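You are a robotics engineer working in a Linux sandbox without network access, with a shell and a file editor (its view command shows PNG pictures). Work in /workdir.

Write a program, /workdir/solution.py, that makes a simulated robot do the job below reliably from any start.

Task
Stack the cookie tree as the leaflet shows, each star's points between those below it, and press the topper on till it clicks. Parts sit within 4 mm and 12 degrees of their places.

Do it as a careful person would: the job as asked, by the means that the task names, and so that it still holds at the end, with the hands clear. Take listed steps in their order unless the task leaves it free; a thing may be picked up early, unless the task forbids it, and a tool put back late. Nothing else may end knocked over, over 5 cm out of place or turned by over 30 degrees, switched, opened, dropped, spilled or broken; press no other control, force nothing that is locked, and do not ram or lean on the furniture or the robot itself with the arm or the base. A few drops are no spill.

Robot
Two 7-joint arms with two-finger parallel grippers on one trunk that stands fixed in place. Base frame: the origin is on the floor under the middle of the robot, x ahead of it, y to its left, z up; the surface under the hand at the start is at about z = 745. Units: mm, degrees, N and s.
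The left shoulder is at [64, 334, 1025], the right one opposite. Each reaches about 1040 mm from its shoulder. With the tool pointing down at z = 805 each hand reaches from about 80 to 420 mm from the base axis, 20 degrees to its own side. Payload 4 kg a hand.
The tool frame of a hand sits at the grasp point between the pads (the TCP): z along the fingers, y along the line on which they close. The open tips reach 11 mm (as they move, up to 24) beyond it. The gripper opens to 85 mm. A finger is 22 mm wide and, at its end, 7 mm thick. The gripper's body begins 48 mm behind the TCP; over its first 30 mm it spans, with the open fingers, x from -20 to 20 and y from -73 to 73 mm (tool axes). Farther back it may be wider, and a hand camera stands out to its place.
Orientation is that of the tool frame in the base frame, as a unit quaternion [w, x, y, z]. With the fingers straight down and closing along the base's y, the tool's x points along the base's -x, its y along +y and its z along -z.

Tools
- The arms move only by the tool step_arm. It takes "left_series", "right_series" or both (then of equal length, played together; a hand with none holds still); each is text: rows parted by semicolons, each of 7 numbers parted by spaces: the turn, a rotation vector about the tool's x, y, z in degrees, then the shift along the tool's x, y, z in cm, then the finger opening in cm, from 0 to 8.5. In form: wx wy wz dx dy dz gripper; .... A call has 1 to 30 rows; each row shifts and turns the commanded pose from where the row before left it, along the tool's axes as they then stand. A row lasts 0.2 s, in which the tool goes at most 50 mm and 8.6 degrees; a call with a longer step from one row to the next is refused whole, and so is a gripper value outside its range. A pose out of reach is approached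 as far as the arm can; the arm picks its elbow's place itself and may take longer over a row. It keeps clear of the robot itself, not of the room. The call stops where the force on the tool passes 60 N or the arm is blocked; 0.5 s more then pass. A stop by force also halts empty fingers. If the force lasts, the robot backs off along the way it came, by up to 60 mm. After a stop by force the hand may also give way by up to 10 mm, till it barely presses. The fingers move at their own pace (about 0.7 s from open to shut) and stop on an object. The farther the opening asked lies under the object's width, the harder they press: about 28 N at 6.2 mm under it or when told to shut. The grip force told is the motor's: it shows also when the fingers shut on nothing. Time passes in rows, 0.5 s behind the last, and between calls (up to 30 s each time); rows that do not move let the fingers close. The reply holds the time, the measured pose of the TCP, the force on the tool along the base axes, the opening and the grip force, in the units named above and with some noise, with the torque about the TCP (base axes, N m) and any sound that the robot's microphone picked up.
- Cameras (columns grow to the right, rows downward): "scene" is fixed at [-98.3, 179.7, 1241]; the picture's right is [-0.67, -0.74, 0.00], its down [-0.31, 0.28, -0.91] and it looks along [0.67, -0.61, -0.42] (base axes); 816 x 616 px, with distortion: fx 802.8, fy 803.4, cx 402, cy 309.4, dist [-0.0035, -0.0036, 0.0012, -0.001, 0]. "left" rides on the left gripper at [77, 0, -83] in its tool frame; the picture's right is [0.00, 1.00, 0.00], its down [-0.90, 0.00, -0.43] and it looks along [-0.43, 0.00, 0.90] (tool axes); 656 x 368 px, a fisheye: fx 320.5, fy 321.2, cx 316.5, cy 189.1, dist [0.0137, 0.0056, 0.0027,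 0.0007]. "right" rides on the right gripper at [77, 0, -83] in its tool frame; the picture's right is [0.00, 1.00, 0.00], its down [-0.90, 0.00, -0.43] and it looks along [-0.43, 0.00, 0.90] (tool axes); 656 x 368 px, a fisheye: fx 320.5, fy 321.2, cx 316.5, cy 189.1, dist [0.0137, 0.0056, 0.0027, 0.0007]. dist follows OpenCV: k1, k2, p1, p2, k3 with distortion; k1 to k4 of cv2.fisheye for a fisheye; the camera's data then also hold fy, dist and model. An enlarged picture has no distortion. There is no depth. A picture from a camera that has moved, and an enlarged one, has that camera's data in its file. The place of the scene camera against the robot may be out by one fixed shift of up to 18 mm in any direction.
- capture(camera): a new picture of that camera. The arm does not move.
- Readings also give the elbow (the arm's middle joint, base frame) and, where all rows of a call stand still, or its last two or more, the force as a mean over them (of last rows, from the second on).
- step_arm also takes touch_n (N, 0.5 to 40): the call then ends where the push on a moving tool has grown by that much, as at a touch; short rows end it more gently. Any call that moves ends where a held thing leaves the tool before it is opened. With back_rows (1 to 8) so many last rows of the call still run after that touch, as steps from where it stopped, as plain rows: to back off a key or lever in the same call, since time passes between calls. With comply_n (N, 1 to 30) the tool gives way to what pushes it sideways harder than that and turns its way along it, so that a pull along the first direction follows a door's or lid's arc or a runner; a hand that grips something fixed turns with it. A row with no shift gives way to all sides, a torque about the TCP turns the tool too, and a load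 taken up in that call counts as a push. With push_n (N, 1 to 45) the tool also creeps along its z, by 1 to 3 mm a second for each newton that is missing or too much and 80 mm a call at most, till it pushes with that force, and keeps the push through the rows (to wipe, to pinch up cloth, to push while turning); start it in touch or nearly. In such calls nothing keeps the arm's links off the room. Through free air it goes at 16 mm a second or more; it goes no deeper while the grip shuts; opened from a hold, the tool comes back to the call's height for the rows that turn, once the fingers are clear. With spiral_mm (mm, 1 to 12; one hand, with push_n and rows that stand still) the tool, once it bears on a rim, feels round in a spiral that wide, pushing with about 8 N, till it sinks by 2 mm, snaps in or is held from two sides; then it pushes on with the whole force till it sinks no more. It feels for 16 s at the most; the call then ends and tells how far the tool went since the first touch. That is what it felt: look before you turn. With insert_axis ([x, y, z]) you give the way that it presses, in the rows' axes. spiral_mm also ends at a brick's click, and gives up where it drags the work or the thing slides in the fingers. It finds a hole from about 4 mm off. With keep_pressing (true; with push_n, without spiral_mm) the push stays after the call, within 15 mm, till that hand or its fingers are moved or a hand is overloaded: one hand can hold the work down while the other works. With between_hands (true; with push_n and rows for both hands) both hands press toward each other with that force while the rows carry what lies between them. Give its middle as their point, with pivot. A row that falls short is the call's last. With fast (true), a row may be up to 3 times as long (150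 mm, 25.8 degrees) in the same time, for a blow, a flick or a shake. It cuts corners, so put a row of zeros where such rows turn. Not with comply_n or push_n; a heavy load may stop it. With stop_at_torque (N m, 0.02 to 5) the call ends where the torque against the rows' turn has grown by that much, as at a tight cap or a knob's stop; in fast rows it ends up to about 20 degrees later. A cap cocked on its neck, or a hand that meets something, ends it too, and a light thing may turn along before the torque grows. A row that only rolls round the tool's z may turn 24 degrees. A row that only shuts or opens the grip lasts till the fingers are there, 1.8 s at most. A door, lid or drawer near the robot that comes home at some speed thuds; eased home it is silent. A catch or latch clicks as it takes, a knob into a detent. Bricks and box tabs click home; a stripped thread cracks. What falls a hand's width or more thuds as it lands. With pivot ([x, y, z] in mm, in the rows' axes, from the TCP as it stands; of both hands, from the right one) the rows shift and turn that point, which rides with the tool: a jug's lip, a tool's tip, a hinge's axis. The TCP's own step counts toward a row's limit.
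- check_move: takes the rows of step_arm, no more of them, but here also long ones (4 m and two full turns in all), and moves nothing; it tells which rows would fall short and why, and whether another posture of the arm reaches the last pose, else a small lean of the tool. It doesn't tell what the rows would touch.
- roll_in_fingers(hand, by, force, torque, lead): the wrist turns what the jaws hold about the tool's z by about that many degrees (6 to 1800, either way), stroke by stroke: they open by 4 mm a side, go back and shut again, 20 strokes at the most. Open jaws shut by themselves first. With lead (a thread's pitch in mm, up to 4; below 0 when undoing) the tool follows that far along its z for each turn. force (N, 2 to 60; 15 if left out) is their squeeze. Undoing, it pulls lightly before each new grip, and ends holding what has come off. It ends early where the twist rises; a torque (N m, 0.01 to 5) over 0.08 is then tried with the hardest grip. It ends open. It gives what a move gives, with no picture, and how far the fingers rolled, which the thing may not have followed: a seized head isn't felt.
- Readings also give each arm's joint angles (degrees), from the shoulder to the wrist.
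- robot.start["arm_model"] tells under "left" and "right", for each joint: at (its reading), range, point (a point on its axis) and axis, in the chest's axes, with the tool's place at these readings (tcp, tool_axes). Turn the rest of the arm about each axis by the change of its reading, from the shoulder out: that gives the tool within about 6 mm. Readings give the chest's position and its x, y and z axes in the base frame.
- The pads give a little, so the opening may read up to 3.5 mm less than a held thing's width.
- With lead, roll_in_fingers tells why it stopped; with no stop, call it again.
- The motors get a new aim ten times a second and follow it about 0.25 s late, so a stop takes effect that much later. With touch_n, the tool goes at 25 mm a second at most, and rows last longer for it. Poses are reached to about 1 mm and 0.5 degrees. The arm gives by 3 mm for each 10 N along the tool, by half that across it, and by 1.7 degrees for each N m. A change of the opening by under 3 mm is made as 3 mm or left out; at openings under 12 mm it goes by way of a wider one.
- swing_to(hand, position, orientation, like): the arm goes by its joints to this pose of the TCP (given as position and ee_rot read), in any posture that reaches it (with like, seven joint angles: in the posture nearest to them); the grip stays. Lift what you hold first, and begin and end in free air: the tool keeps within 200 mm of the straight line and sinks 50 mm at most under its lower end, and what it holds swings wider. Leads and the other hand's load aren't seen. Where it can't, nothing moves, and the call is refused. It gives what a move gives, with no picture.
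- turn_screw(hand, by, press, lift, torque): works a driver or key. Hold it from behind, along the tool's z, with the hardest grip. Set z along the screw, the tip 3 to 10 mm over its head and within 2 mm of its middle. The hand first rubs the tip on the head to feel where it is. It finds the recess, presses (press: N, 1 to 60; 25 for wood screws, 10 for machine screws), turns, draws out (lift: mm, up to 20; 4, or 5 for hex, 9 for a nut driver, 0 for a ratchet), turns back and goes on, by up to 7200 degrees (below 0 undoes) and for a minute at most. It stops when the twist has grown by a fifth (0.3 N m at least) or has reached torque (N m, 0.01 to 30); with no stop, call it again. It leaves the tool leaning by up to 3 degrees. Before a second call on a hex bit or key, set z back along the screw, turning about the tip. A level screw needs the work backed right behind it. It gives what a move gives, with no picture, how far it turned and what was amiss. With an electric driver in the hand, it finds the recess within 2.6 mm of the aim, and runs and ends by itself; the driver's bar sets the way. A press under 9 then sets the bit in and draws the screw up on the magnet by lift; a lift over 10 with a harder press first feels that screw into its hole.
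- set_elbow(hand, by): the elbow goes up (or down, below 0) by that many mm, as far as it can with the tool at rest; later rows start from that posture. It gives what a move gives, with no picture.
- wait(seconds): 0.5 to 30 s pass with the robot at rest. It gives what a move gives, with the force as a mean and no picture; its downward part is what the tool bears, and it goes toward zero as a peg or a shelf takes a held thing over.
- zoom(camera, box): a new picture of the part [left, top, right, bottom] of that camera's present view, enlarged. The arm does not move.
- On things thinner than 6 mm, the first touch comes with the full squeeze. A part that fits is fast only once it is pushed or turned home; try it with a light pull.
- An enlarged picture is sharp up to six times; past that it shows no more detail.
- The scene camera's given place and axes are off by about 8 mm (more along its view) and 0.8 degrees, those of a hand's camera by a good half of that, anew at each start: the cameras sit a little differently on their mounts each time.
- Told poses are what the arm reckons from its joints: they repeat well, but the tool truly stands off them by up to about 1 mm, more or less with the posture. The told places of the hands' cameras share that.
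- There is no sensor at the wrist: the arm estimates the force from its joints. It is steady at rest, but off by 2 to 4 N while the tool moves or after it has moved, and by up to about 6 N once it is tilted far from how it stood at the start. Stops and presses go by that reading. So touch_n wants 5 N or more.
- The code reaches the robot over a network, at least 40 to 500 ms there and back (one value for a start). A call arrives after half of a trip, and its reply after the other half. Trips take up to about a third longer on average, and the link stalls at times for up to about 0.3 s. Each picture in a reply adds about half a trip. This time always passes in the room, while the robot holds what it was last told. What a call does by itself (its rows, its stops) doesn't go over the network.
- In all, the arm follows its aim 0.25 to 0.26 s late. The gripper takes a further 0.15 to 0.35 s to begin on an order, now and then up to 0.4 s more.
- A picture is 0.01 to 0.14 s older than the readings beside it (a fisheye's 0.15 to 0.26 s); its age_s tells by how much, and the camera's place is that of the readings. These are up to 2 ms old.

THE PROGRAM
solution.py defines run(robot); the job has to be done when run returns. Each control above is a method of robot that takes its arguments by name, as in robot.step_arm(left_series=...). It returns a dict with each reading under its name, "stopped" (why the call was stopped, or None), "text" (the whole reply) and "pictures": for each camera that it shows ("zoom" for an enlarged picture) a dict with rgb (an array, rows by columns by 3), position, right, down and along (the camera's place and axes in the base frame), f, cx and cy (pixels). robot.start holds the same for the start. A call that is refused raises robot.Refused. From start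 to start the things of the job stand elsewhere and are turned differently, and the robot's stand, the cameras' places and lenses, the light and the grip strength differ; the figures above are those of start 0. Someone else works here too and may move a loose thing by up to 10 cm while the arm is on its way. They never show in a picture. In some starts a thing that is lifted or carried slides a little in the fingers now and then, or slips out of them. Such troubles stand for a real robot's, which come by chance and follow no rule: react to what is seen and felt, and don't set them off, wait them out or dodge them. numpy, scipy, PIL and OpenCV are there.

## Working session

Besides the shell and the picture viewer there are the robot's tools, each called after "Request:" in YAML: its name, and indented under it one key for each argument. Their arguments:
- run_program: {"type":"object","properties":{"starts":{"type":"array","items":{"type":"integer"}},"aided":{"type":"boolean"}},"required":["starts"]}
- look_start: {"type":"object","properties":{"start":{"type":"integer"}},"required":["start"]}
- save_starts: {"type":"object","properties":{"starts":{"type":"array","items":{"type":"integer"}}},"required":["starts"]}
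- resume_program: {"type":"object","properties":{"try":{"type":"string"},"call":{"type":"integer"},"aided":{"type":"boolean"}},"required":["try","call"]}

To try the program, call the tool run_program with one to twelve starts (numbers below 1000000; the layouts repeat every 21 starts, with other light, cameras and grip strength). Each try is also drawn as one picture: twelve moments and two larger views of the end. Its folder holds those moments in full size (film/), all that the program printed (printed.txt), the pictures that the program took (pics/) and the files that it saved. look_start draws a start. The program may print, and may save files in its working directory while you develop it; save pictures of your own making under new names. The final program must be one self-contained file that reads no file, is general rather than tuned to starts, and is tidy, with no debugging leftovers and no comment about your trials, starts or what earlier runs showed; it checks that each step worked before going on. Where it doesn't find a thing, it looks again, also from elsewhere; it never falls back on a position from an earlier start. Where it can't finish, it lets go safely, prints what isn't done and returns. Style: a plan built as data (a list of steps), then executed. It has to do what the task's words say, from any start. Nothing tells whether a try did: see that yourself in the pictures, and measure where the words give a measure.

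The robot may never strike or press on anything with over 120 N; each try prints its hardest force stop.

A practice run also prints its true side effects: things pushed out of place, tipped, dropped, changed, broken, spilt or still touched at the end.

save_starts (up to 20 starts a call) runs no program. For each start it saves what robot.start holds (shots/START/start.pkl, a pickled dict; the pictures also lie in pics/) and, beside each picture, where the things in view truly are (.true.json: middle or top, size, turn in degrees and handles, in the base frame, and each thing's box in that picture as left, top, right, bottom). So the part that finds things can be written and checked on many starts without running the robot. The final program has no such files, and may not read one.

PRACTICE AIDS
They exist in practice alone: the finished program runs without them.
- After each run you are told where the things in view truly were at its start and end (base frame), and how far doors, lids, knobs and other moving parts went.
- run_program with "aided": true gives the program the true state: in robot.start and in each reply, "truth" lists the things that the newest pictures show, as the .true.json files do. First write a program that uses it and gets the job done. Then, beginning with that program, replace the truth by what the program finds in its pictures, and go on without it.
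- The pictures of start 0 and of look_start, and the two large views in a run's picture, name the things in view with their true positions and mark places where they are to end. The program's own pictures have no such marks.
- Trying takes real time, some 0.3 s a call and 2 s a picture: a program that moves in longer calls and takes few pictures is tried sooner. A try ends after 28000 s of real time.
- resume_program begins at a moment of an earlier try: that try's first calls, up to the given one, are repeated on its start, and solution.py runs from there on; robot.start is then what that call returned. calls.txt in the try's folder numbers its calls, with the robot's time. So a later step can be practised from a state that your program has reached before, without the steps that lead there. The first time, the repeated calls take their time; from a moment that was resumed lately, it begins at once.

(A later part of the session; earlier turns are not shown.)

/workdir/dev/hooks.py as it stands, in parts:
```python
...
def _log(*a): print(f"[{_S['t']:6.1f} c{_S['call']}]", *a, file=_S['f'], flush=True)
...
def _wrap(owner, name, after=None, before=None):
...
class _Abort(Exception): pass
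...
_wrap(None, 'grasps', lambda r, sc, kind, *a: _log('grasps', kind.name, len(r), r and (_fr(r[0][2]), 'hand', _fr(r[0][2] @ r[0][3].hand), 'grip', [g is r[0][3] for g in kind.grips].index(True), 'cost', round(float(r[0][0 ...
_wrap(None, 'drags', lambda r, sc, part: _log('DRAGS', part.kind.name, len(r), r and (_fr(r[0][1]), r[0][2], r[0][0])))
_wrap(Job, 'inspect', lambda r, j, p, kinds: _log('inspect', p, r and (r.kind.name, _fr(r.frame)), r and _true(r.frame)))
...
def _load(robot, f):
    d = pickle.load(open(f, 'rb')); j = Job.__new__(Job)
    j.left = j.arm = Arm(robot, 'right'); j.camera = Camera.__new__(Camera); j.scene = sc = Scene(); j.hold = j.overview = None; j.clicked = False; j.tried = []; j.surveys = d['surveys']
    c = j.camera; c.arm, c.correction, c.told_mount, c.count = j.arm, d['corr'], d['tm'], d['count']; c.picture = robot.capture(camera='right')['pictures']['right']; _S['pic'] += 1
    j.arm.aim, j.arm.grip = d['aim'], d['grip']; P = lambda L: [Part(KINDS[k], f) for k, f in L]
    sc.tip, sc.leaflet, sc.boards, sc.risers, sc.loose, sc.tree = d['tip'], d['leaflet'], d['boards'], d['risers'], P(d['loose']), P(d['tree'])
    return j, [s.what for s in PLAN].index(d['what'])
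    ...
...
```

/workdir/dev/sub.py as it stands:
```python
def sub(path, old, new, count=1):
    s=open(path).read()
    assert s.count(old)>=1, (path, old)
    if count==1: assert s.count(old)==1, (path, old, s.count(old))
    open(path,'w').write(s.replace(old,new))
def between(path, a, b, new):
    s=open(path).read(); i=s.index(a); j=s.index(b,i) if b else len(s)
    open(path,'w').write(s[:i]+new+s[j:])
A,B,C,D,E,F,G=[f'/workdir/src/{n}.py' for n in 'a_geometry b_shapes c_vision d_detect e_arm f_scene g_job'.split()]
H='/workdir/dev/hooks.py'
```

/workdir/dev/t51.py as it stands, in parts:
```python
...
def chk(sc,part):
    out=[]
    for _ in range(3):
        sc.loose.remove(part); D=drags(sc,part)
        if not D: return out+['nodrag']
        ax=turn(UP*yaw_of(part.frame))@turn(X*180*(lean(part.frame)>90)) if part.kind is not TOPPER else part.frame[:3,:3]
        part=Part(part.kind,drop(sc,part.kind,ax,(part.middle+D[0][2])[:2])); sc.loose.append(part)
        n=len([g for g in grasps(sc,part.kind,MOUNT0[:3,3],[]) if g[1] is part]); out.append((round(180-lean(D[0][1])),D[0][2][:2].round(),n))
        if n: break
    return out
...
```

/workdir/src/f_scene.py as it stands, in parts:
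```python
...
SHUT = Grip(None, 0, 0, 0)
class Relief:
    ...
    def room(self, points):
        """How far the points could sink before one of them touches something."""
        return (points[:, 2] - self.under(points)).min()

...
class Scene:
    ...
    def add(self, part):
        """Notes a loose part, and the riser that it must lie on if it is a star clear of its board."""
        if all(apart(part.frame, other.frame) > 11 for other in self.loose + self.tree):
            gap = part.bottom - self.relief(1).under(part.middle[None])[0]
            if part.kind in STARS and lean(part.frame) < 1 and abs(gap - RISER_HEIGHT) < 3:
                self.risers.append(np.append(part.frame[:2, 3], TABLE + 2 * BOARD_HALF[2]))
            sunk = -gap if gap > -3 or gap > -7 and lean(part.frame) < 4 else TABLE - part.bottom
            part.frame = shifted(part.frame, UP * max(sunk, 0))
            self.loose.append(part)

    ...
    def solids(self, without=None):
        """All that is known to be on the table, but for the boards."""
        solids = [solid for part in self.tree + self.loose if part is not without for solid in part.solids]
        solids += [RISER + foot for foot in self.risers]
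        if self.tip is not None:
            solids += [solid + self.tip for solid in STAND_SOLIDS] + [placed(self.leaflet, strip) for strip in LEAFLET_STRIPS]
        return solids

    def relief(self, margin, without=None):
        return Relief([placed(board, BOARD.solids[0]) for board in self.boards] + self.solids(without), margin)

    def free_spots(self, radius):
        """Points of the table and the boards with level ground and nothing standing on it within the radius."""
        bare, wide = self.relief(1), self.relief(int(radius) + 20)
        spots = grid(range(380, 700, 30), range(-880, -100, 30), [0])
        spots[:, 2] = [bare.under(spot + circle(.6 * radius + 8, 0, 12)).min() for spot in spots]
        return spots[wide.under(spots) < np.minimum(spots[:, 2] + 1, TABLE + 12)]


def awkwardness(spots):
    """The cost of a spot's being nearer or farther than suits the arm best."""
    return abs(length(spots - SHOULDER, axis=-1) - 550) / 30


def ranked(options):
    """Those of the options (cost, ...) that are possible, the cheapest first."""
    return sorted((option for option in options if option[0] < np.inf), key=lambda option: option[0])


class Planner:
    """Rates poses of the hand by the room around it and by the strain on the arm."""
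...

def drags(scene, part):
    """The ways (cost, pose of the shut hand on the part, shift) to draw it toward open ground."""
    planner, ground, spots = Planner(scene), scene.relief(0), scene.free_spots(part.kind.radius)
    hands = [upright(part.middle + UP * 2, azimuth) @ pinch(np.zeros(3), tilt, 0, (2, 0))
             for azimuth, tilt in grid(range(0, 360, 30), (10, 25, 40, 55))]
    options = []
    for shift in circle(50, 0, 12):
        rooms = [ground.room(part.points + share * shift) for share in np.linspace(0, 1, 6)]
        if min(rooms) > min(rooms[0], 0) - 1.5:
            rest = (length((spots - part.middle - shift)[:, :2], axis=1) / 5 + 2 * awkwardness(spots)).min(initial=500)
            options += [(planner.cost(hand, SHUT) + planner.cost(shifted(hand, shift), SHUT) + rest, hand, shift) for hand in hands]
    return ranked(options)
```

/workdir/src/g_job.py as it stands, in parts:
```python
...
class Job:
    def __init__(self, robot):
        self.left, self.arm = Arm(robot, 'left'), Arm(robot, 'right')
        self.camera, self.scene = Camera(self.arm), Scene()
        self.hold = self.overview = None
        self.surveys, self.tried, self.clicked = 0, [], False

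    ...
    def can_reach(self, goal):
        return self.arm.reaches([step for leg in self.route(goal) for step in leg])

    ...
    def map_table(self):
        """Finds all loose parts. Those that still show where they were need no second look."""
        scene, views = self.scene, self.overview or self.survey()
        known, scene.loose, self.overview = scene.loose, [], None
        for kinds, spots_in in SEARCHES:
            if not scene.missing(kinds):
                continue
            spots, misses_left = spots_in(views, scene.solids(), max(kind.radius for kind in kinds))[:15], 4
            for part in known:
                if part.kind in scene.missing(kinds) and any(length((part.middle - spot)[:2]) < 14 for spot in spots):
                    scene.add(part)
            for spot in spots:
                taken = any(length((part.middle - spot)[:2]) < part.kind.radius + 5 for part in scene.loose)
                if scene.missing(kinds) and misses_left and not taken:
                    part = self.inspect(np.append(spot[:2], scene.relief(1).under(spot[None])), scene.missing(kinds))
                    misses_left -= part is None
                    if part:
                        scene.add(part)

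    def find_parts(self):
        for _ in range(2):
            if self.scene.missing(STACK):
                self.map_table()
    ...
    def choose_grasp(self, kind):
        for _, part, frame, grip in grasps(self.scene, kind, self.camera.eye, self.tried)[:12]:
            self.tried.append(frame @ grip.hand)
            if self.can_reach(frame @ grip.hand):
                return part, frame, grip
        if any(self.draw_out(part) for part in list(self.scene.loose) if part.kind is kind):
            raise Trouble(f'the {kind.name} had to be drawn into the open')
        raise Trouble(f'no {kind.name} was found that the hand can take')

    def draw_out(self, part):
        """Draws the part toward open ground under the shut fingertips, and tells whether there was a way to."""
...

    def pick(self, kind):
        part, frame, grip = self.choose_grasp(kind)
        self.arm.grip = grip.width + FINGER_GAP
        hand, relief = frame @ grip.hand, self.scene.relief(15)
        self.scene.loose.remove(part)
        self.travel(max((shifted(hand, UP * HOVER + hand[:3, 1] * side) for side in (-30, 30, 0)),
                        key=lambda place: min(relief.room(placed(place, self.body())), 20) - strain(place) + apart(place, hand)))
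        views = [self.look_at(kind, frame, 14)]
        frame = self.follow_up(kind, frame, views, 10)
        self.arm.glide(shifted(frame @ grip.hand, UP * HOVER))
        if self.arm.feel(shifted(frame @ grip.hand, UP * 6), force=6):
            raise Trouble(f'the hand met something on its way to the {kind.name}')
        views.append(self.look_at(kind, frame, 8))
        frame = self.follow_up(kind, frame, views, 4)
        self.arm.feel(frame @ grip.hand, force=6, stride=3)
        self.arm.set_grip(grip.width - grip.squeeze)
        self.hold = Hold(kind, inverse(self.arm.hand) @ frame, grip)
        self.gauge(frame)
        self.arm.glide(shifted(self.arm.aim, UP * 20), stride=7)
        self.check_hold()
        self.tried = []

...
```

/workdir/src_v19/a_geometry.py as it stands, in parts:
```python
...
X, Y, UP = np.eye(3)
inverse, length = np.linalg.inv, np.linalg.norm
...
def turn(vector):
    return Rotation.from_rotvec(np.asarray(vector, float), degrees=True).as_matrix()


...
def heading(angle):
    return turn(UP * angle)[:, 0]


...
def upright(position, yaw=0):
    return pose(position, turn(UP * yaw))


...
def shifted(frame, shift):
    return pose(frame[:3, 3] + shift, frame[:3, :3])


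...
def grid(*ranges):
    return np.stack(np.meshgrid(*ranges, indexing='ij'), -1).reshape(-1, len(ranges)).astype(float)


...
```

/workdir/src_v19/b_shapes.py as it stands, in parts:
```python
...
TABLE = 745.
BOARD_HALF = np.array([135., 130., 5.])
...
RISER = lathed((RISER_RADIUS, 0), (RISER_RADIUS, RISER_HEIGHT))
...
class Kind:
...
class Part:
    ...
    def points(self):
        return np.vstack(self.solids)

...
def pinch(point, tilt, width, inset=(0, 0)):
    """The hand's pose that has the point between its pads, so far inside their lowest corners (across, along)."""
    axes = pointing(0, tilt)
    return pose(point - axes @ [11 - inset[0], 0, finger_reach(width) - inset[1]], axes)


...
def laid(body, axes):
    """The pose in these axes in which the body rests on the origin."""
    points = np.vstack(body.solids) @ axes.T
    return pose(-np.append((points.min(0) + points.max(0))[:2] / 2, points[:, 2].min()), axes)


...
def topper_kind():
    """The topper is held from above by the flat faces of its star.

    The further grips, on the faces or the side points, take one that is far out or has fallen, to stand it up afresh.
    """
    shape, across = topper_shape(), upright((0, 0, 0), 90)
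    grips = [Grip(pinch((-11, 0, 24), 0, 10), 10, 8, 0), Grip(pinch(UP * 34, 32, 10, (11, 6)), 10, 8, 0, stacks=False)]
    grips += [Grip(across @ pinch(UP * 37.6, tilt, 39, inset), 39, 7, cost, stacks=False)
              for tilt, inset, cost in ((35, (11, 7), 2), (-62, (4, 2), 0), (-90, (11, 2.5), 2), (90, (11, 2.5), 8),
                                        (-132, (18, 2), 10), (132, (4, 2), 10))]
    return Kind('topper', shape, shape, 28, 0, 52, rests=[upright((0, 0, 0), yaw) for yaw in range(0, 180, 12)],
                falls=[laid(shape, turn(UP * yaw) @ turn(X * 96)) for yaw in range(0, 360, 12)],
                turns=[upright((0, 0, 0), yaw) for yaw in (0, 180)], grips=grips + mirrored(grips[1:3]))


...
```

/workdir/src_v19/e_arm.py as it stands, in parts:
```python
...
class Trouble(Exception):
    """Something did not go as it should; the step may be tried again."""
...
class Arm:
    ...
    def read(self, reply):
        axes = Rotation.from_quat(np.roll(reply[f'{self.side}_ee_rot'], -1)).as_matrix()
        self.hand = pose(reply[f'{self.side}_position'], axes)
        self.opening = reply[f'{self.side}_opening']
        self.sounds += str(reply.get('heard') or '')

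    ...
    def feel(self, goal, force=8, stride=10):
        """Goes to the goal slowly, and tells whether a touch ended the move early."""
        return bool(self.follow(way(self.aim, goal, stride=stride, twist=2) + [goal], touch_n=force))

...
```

```bash
cd /workdir; cat > /tmp/e.py <<'E'
exec(open('/workdir/dev/sub.py').read())
sub(B,"""    return Kind('topper', shape, shape, 28, 0, 52, rests=[upright((0, 0, 0), yaw) for yaw in range(0, 180, 12)],
                falls=[laid(shape, turn(UP * yaw) @ turn(X * 96)) for yaw in range(0, 360, 12)],
""","""    attitudes = np.vstack([grid(range(0, 360, 4), [98], [0]), grid(range(0, 360, 10), (82, 98, 116), (-27, 0, 27))])
    return Kind('topper', shape, shape, 28, 0, 52, rests=[upright((0, 0, 0), yaw) for yaw in range(0, 180, 12)],
                falls=[laid(shape, turn(UP * yaw) @ turn(X * tilt) @ turn(UP * spin)) for yaw, tilt, spin in attitudes],
""")
between(F,"def drags(scene, part):",None,'''def shoves(scene, part):
    """The ways (cost, pose of the shut hand beside the part, shift) to push it toward open ground."""
    before, after, ground = Planner(scene), Planner(scene, without=part), scene.relief(0, without=part)
    spots, options = scene.free_spots(part.kind.radius), []
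    for angle, lift in grid(range(0, 360, 30), (2.5, 7.5, 12.5)):
        ahead, upper = heading(angle), part.points[part.points[:, 2] > part.bottom + lift + 4]
        rooms = [ground.room(part.points + ahead * travel) for travel in range(0, 51, 10)]
        if not len(upper) or min(rooms) < min(rooms[0], 0) - 1.5:
            continue
        middle = (upper.min(0) + upper.max(0)) / 2
        behind = np.append((middle - ahead * (((middle - upper) @ ahead).max() + 20))[:2], part.bottom + lift)
        rest = (length((spots - part.middle - ahead * 45)[:, :2], axis=1) / 5 + 2 * awkwardness(spots)).min(initial=500)
        for azimuth, tilt in grid(angle + np.array([-120, -90, -60, 60, 90, 120]), (0, 20, 40, 55)):
            hand = upright(behind, azimuth) @ pinch(UP * 11 * np.sin(np.radians(tilt)), tilt, 0, (11, 0))
            cost = before.cost(hand, SHUT)
            if cost < np.inf:
                cost += sum(after.cost(shifted(hand, ahead * travel), SHUT) for travel in (20, 40, 60)) / 3
                options.append((cost + rest + lift / 5, hand, ahead * 60))
    return ranked(options)


''')
between(G,"        if any(self.draw_out(part)","    def pick(self, kind):",'''        if any(self.push_clear(part) for part in self.scene.loose if part.kind is kind):
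            raise Trouble(f'the {kind.name} had to be pushed into the open')
        raise Trouble(f'no {kind.name} was found that the hand can take')

    def push_clear(self, part):
        """Pushes the part toward open ground with the shut fingers, and tells whether there was a way to."""
        for _, hand, shift in shoves(self.scene, part)[:12]:
            if self.can_reach(hand):
                self.arm.grip = 0
                self.travel(hand)
                self.scene.loose.remove(part)
                self.arm.feel(shifted(hand, shift), force=6, stride=5)
                return True
        return False

''')
sub(H,"_wrap(None, 'drags', lambda r, sc, part: _log('DRAGS'","_wrap(None, 'shoves', lambda r, sc, part: _log('SHOVES'")
sub('/workdir/dev/t51.py',"sc.loose.remove(part); D=drags(sc,part)","D=shoves(sc,part); sc.loose.remove(part)")
sub('/workdir/dev/t51.py',"(part.middle+D[0][2])","(part.middle+D[0][2]*.75)")
sub('/workdir/dev/t51.py',"D[0][2][:2].round(),n)","D[0][2][:2].round(),round(D[0][1][2,3]),n)")
# risers are masked for odd spots only; spots seen in vain come last
sub(F,"self.risers.append(np.append(part.frame[:2, 3], TABLE + 2 * BOARD_HALF[2]))","self.risers.append(RISER + np.append(part.frame[:2, 3], TABLE + 2 * BOARD_HALF[2]))")
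sub(F,'''but for the boards."""''','''but for the boards and risers."""''')
sub(F,"        solids += [RISER + foot for foot in self.risers]\n","")
sub(F,"for board in self.boards] + self.solids(without), margin)","for board in self.boards] + self.risers + self.solids(without), margin)")
sub(G,"""            spots, misses_left = spots_in(views, scene.solids(), max(kind.radius for kind in kinds))[:15], 4
""","""            masks = scene.solids() + (scene.risers if spots_in is odd_spots else [])
            spots, misses_left = spots_in(views, masks, max(kind.radius for kind in kinds))[:15], 4
            blanks = self.blanks.setdefault((spots_in, kinds[0]), [])
""")
sub(G,"""            for spot in spots:
                taken""","""            for spot in sorted(spots, key=lambda spot: sum(length(spot - blank) < 20 for blank in blanks) // 2):
                taken""")
sub(G,"""                    misses_left -= part is None
                    if part:
                        scene.add(part)
""","""                    if part:
                        scene.add(part)
                    else:
                        misses_left -= 1
                        blanks.append(spot)
""")
sub(G,"self.surveys, self.tried, self.clicked = 0, [], False","self.surveys, self.tried, self.blanks, self.clicked = 0, [], {}, False")
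sub(H,"j.tried = []; ","j.tried = []; j.blanks = {}; ")
sub(D,"< 570)","< 600)")
E
python3 /tmp/e.py; (timeout 560 python3 dev/t51.py topper 80 > /tmp/a.txt 2>&1 &  (timeout 250 python3 dev/t51.py star 80; timeout 300 python3 dev/t51.py topper 60 5) > /tmp/b.txt 2>&1; wait); cat /tmp/a.txt /tmp/b.txt
```

```text
1 NONE 17 topper [ 459.48 -690.54  756.14] lean 99 bottom 745 fromstand 303 [(40, array([ 0., 60.]), 773, 0), (0, array([-30., -52.]), 771, 3)]
8 NONE 13 topper [ 536.37 -510.26  764.21] lean 121 bottom 745 fromstand 89 [(40, array([-52.,  30.]), 783, 3)]
19 NONE 1 topper [ 482.69 -876.12  755.81] lean 89 bottom 745 fromstand 431 [(40, array([-60.,   0.]), 783, 4)]
20 NONE 10 topper [ 610.94 -513.01  756.13] lean 99 bottom 745 fromstand 111 [(20, array([52., 30.]), 779, 2)]
23 NONE 12 topper [ 506.32 -413.96  781.69] lean 80 bottom 766 fromstand 64 ['nodrag']
24 NONE 11 topper [ 537.5  -511.34  755.16] lean 90 bottom 745 fromstand 99 [(20, array([-60.,   0.]), 779, 0), (55, array([-30.,  52.]), 780, 0), (0, array([-52.,  30.]), 771, 2)]
44 NONE 2 topper [ 438.32 -835.62  756.14] lean 99 bottom 745 fromstand 438 [(40, array([-52., -30.]), 783, 3)]
46 NONE 18 topper [ 674.27 -783.88  756.14] lean 99 bottom 745 fromstand 350 [(55, array([ 0., 60.]), 780, 0), (55, array([ 0., 60.]), 780, 2)]
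48 NONE 2 topper [ 582.11 -618.81  767.83] lean 103 bottom 755 fromstand 195 [(40, array([-30.,  52.]), 788, 1)]
65 NONE 10 topper [ 544.31 -504.08  774.89] lean 98 bottom 763 fromstand 77 [(20, array([-60.,   0.]), 802, 0), 'nodrag']
68 NONE 7 topper [ 604.19 -603.34  756.14] lean 99 bottom 745 fromstand 89 [(0, array([52., 30.]), 771, 0), (0, array([30., 52.]), 771, 0), (0, array([-30.,  52.]), 771, 0)]
71 NONE 1 topper [ 492.01 -543.18  756.15] lean 99 bottom 745 fromstand 98 [(20, array([-60.,   0.]), 774, 0), (0, array([-60.,   0.]), 771, 3)]
76 NONE 2 topper [ 529.38 -398.4   784.43] lean 77 bottom 767 fromstand 64 [(55, array([-30., -52.]), 802, 0), (55, array([ 0., 60.]), 780, 0), (55, array([-30., -52.]), 780, 0)]
topper none 13 regrip 67 of 80
47 NONE 9 broad star [ 561.88 -386.45  766.21] lean 156 bottom 745 fromstand 99 ['nodrag']
52 NONE 14 small star [ 708.12 -424.87  775.64] lean 159 bottom 760 fromstand 76 ['nodrag']
79 NONE 8 tiny star [ 571.67 -576.13  777.28] lean 138 bottom 758 fromstand 66 ['nodrag']
star none 3 regrip 20 of 80
15 NONE 12 topper [ 586.82 -501.58  771.55] lean 89 bottom 761 fromstand 74 [(55, array([60.,  0.]), 792, 0), (20, array([60.,  0.]), 784, 4)]
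16 NONE 7 topper [ 459.96 -959.96  756.14] lean 99 bottom 745 fromstand 436 [(55, array([30., 52.]), 780, 0), (55, array([30., 52.]), 780, 2)]
18 NONE 10 topper [ 492.2  -590.54  762.15] lean 110 bottom 745 fromstand 170 [(55, array([-30.,  52.]), 780, 2)]
21 NONE 20 topper [ 631.58 -338.17  762.41] lean 116 bottom 745 fromstand 121 [(20, array([-60.,   0.]), 784, 0), (40, array([ 52., -30.]), 783, 0), (40, array([ 52., -30.]), 783, 2)]
23 NONE 2 topper [ 641.92 -504.16  761.71] lean 113 bottom 745 fromstand 97 [(20, array([52., 30.]), 774, 1)]
37 NONE 1 topper [ 552.41 -571.27  758.32] lean 85 bottom 745 fromstand 134 [(0, array([-52.,  30.]), 781, 0), (20, array([-60.,   0.]), 779, 3)]
41 NONE 2 topper [ 557.78 -508.4   760.28] lean 82 bottom 745 fromstand 90 [(20, array([-52.,  30.]), 784, 0), (0, array([-52.,  30.]), 781, 2)]
42 NONE 5 topper [ 591.68 -672.94  766.14] lean 99 bottom 755 fromstand 241 [(40, array([ 0., 60.]), 788, 3)]
43 NONE 9 topper [ 477.49 -694.18  755.87] lean 84 bottom 745 fromstand 226 [(0, array([-52.,  30.]), 781, 3)]
44 NONE 20 topper [ 511.44 -562.96  761.49] lean 110 bottom 745 fromstand 141 [(40, array([-30.,  52.]), 783, 0), (0, array([-60.,   0.]), 771, 1)]
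50 NONE 14 topper [ 580.49 -436.09  769.53] lean 82 bottom 757 fromstand 77 [(55, array([ 0., 60.]), 792, 0), (40, array([-52., -30.]), 778, 3)]
52 NONE 19 topper [ 541.73 -662.85  766.14] lean 99 bottom 755 fromstand 241 [(40, array([ 0., 60.]), 788, 4)]
54 NONE 6 topper [ 674.49 -550.22  756.14] lean 99 bottom 745 fromstand 106 [(0, array([-60.,   0.]), 771, 3)]
56 NONE 12 topper [ 608.97 -687.82  766.14] lean 99 bottom 755 fromstand 261 [(55, array([ 0., 60.]), 790, 5)]
57 NONE 18 topper [ 556.35 -511.77  764.54] lean 122 bottom 745 fromstand 88 [(40, array([-52.,  30.]), 773, 1)]
58 NONE 11 topper [ 527.01 -478.11  765.87] lean 113 bottom 745 fromstand 77 ['nodrag']
topper none 16 regrip 44 of 60
```

```bash
cd /workdir && ls && cat build.sh && cat STRESS; wc -l src/*.py; cat dev/hooks.py
```

```text
STRESS
build.sh
dev
pics
runs
shots
show.py
solution.py
src
src_v16
src_v17
src_v18
src_v19
start0
#!/bin/sh
cd /workdir; if [ "$1" = final ]; then cat src/*.py > solution.py; else cat src/*.py dev/hooks.py > solution.py; fi
python3 -c "import solution" && wc -l solution.py
dict(id=1, modes=['topper','job','job','topper','job','job','topper','job'], star=.85, mint=.4, limit=4800)
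  113 src/a_geometry.py
  337 src/b_shapes.py
  285 src/c_vision.py
  158 src/d_detect.py
  169 src/e_arm.py
  191 src/f_scene.py
  453 src/g_job.py
 1706 total


# ======== dev hooks
import sys, os, time, pickle, traceback
np.set_printoptions(precision=1, suppress=True, linewidth=220)
_S = dict(t=0, n=0, pic=0, truth=None, call=0)
def _log(*a): print(f"[{_S['t']:6.1f} c{_S['call']}]", *a, file=_S['f'], flush=True)
def _fr(f): return None if f is None else f"{f[:3,3]} y{yaw_of(f):.1f} l{lean(f):.1f}"
def _draw(view, shape, frame, tag):
    im = view.colour[..., ::-1].astype(np.uint8).copy()
    if frame is not None:
        for p in visible_outline(shape, frame, view)[1]: cv2.circle(im, tuple(np.round(p * 16).astype(int)), 16, (255, 255, 0), -1, cv2.LINE_AA, 4)
    cv2.putText(im, tag, (4, im.shape[0] - 8), 0, .8, (255, 255, 255), 2)
    cv2.imwrite(f'o{view.index:03d}.jpg', im)
class _Robot:
    def __init__(s, r): s.r = r; s.start = r.start; s.Refused = r.Refused
    def __getattr__(s, name):
        def call(**k):
            r = getattr(s.r, name)(**k); _S['call'] += 1
            _S['t'] = r.get('time_s', _S['t']); _S['truth'] = r.get('truth') or _S['truth']
            if name == 'check_move':
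                if 'short' in r['text']: _log('  check_move', r['text'][:300])
            elif 'right_position' in r:
                o = {a: b for a, b in k.items() if 'series' not in a}
                _log('   .', name, sum(v.count(';') + 1 for a, v in k.items() if 'series' in a), o or '', r['right_position'], 'F', r['right_wrist_force'], 'op', r['right_opening'], r['right_grip_force'], 'q', [round(q) for q in r['right_joint angles']], r.get('heard') or '', 'STOP ' + r['stopped'] if r['stopped'] else '')
            return r
        return call
def _wrap(owner, name, after=None, before=None):
    f = globals()[name] if owner is None else getattr(owner, name)
    def g(*a, **k):
        if before: before(*a, **k)
        r = f(*a, **k)
        if after: after(r, *a, **k)
        return r
    if owner is None: globals()[name] = g
    else: setattr(owner, name, g)
def _true(frame, name=''):
    T = [t for t in _S['truth'] or [] if name in t['name'] and 'board' not in t['name']]
    if not T or frame is None: return ''
    t = min(T, key=lambda t: length(frame[:3, 3] - t['centre'])); return f"| {t['name'][:9]} {t['centre']} y{t['yaw']} t{t['tilt']}"
def _side(r, j, seat):
    rb = j.arm.robot; P = rb.start['pictures']['scene']; px = Lens(P, Camera.told(P)).project(j.scene.tip - UP * 10)
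    p = rb.zoom(camera='scene', box=[int(px[0] - 85), int(px[1] - 64), int(px[0] + 85), int(px[1] + 64)]); _S['pic'] += 1
    _S['side'].append((_S['pic'], KINDS.index(j.hold.kind), j.arm.hand @ j.hold.frame, j.hold.stretch, j.scene.tip, j.arm.hand, j.scene.stacked_height))
class _Abort(Exception): pass
def _count(s, m):
    _S['n'] += 1
    if _S['n'] > _S.get('max', 6) or os.path.exists('/workdir/STOP'): raise _Abort()
def _view(v, cam, pic):
    _S['pic'] += 1; v.index = _S['pic']; _S['views'].append((v.index, v.hand, cam.correction, cam.arm.opening, _S['truth']))
def _refine(fit, shape, guess, views, *a, **k):
    for v in views:
        if fit.support >= getattr(v, 'bestsup', (0, None))[0] - .1 or v.bestsup[1] != [w.index for w in views]:
            v.bestsup = fit.support, [w.index for w in views]; _S['pend'][v.index] = (v, shape, fit)
    _S['last'] = fit; _S.setdefault('fits', []).append(fit)
    if len(_S['fits']) == 1: _S['guess0'] = guess
def _flush():
    for i, (v, shape, fit) in _S['pend'].items(): _draw(v, shape, fit.frame @ deformation(fit.stretch), f'{i} {fit.support:.2f}')
    _S['pend'] = {}
_wrap(Camera, 'view', _view); _wrap(None, 'refine', _refine); _wrap(Arm, 'follow', before=lambda *a, **k: _flush())
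_wrap(None, 'candidates', lambda r, sh, g, views, *a, **k: _log('  locate', type(sh).__name__, [v.index for v in views], [round(float(f.support), 2) for f in r], _fr(best(r).frame)))
_wrap(None, 'calibrate', lambda r, *a: _log('calibration', None if r is None else (r[:3, 3], turn_vector(r[:3, :3]))))
_wrap(None, 'find_stand', lambda r, *a: _log('stand', f'{r.support:.2f}', _fr(r.frame)))
_wrap(None, 'find_leaflet', lambda r, *a: _log('leaflet', f'{r.support:.2f}', _fr(r.frame)))
_wrap(None, 'find_boards', lambda r, *a: _log('boards', [(round(float(b.support), 2), _fr(b.frame)) for b in r]))
_wrap(None, 'grasps', lambda r, sc, kind, *a: _log('grasps', kind.name, len(r), r and (_fr(r[0][2]), 'hand', _fr(r[0][2] @ r[0][3].hand), 'grip', [g is r[0][3] for g in kind.grips].index(True), 'cost', round(float(r[0][0]), 1))))
_wrap(None, 'shoves', lambda r, sc, part: _log('SHOVES', part.kind.name, len(r), r and (_fr(r[0][1]), r[0][2], r[0][0])))
_wrap(Job, 'inspect', lambda r, j, p, kinds: _log('inspect', p, r and (r.kind.name, _fr(r.frame)), r and _true(r.frame)))
_wrap(Job, 'follow_up', lambda r, j, kind, fr, views, reach: _log('follow_up', [v.index for v in views], f"{_S['last'].support:.2f}", _fr(r), 'moved', (r - fr)[:3, 3], _true(r)))
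def _hold(w, j):
    d = j.hold.frame @ inverse(_S['held'])
    f0 = _S['fits'][0]; _log('hold', _S['pic'], [round(float(f.support), 2) for f in _S['fits']], 'local', (f0.frame - _S['guess0'])[:3, 3] @ turn(UP * yaw_of(j.arm.hand)), *(['CHANGE', (j.hold.frame - _S['held'])[:3, 3], turn_vector(d[:3, :3])] if j.hold.frame is not _S['held'] else []), 'tip', w[:3, 3] - j.scene.tip, f'y{yaw_of(w):.1f} l{lean(w):.1f}', _true(w))
_wrap(Job, 'check_hold', _hold, lambda j: _S.update(held=j.hold.frame, fits=[]))
_wrap(Job, 'gauge', lambda r, j, f: _log('gauge', _S['pic'], f"{_S['last'].support:.2f}", np.array(_S['last'].stretch), (_S['last'].frame - f)[:3, 3], 'vs plan', (j.hold.frame - inverse(j.hold.grip.hand))[:3, 3]))
_wrap(Arm, 'home_in', lambda r, a, g: _log('  home_in', placed(a.hand, [-25, 0, 40]) - placed(g, [-25, 0, 40])))
_wrap(Job, 'set_down', before=lambda j: _log('SET DOWN'))
_wrap(Job, 'sight_dowel', lambda r, j, h: _log('dowel', r[0], 'was', j.scene.tip, 'hand', _fr(h), _true(pose(j.scene.tip), 'marble')))
_wrap(Job, 'confirm_seated', lambda r, j, kind, yaw: _log('SEATED', kind.name, _S['pic'], f"{_S['last'].support:.2f}", (_S['last'].frame - j.scene.tree[-1].frame)[:3, 3], f"dyaw {wrap(yaw_of(_S['last'].frame) - yaw):.1f}", _true(_S['last'].frame)))
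_wrap(None, 'carry_out', before=lambda j, s, t: _log('=====', s.what, f"(real {time.time() - _S['t0']:.0f})"))
_wrap(Trouble, '__init__', before=lambda s, m: _log('TROUBLE', m, 'pic', _S['pic'], 'last fit', _S.get('last') and (round(float(_S['last'].support), 2), _fr(_S['last'].frame))))
_wrap(Trouble, '__init__', after=lambda r, s, m: _count(s, m))
KINDS = STARS + [MINT, TOPPER]
def _save(j, step, t):
    sc = j.scene; P = lambda L: [(KINDS.index(p.kind), p.frame) for p in L]
    pickle.dump(dict(what=step.what, tip=sc.tip, leaflet=sc.leaflet, boards=sc.boards, risers=sc.risers, loose=P(sc.loose), tree=P(sc.tree), corr=j.camera.correction, tm=j.camera.told_mount, count=j.camera.count, aim=j.arm.aim, grip=j.arm.grip, surveys=j.surveys), open(f"state{_S['call']:03d}.pkl", 'wb'))
def _load(robot, f):
    d = pickle.load(open(f, 'rb')); j = Job.__new__(Job)
    j.left = j.arm = Arm(robot, 'right'); j.camera = Camera.__new__(Camera); j.scene = sc = Scene(); j.hold = j.overview = None; j.clicked = False; j.tried = []; j.blanks = {}; j.surveys = d['surveys']
    c = j.camera; c.arm, c.correction, c.told_mount, c.count = j.arm, d['corr'], d['tm'], d['count']; c.picture = robot.capture(camera='right')['pictures']['right']; _S['pic'] += 1
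    j.arm.aim, j.arm.grip = d['aim'], d['grip']; P = lambda L: [Part(KINDS[k], f) for k, f in L]
    sc.tip, sc.leaflet, sc.boards, sc.risers, sc.loose, sc.tree = d['tip'], d['leaflet'], d['boards'], d['risers'], P(d['loose']), P(d['tree'])
    return j, [s.what for s in PLAN].index(d['what'])
_wrap(None, 'carry_out', before=_save)
def _stress(robot):
    global TRIES
    cfg = eval(open('/workdir/STRESS').read()); n = 0
    while True:
        try: os.mkdir(f"/tmp/stress_{cfg['id']}_{n}"); break
        except FileExistsError: n += 1
    mode = cfg['modes'][n % len(cfg['modes'])]; rng = np.random.default_rng([cfg['id'], n]); _S.update(max=99, limit=cfg['limit']); _log('STRESS', n, mode)
    quota = [0] * 12 + [5] if mode == 'topper' else [int(rng.random() < (cfg['mint'] if k is MINT else cfg['star'])) for k in STACK]
    plain = Job.travel
    def travel(j, goal):
        level = len(j.scene.tree)
        if j.hold and sys._getframe(1).f_code.co_name == 'pair_of_views' and quota[level]:
            quota[level] -= 1; up, across, _ = j.route(goal); P = up + across; k = int(rng.integers(2, len(P) - 2))
            j.arm.move(*P[:k]); j.arm.grip = min(85, j.hold.grip.width + 15); j.arm.follow(P[k:k + 4]); raise Trouble(f'INJECTED DROP {j.hold.kind.name} at {P[k][:3, 3]}')
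        plain(j, goal)
    Job.travel = travel
    if mode == 'topper':
        def fake(j):
            for k in STACK[:12]: j.scene.tree.append(Part(k, j.scene.seat(k, j.scene.seat_yaws(k)[0])))
        PLAN[3:15] = [Step('fake tree', fake)]; TRIES = 25
_wrap(Arm, 'follow', before=lambda *a, **k: time.time() - _S['t0'] > _S.get('limit', 1e9) and (_ for _ in ()).throw(_Abort()))
_run = run
def run(robot):
    _S.update(f=open('log.txt', 'w'), t0=time.time(), views=[], pend={}, side=[])
    if robot.start.get('time_s', 1) > 0 or 'left_position' not in robot.start:
        st = dict(robot.wait(seconds=.5)); st['pictures'] = {c: robot.capture(camera=c)['pictures'][c] for c in ('right', 'left', 'scene')}; robot.start = st
    if os.path.exists('/workdir/STRESS'): _stress(robot)
    try: _run(_Robot(robot))
    except _Abort: _log('ABORT')
    except Exception: _log(traceback.format_exc()); raise
    finally: _flush(); pickle.dump(_S['views'], open('views.pkl', 'wb')); pickle.dump(_S['side'], open('side.pkl', 'wb'))
```

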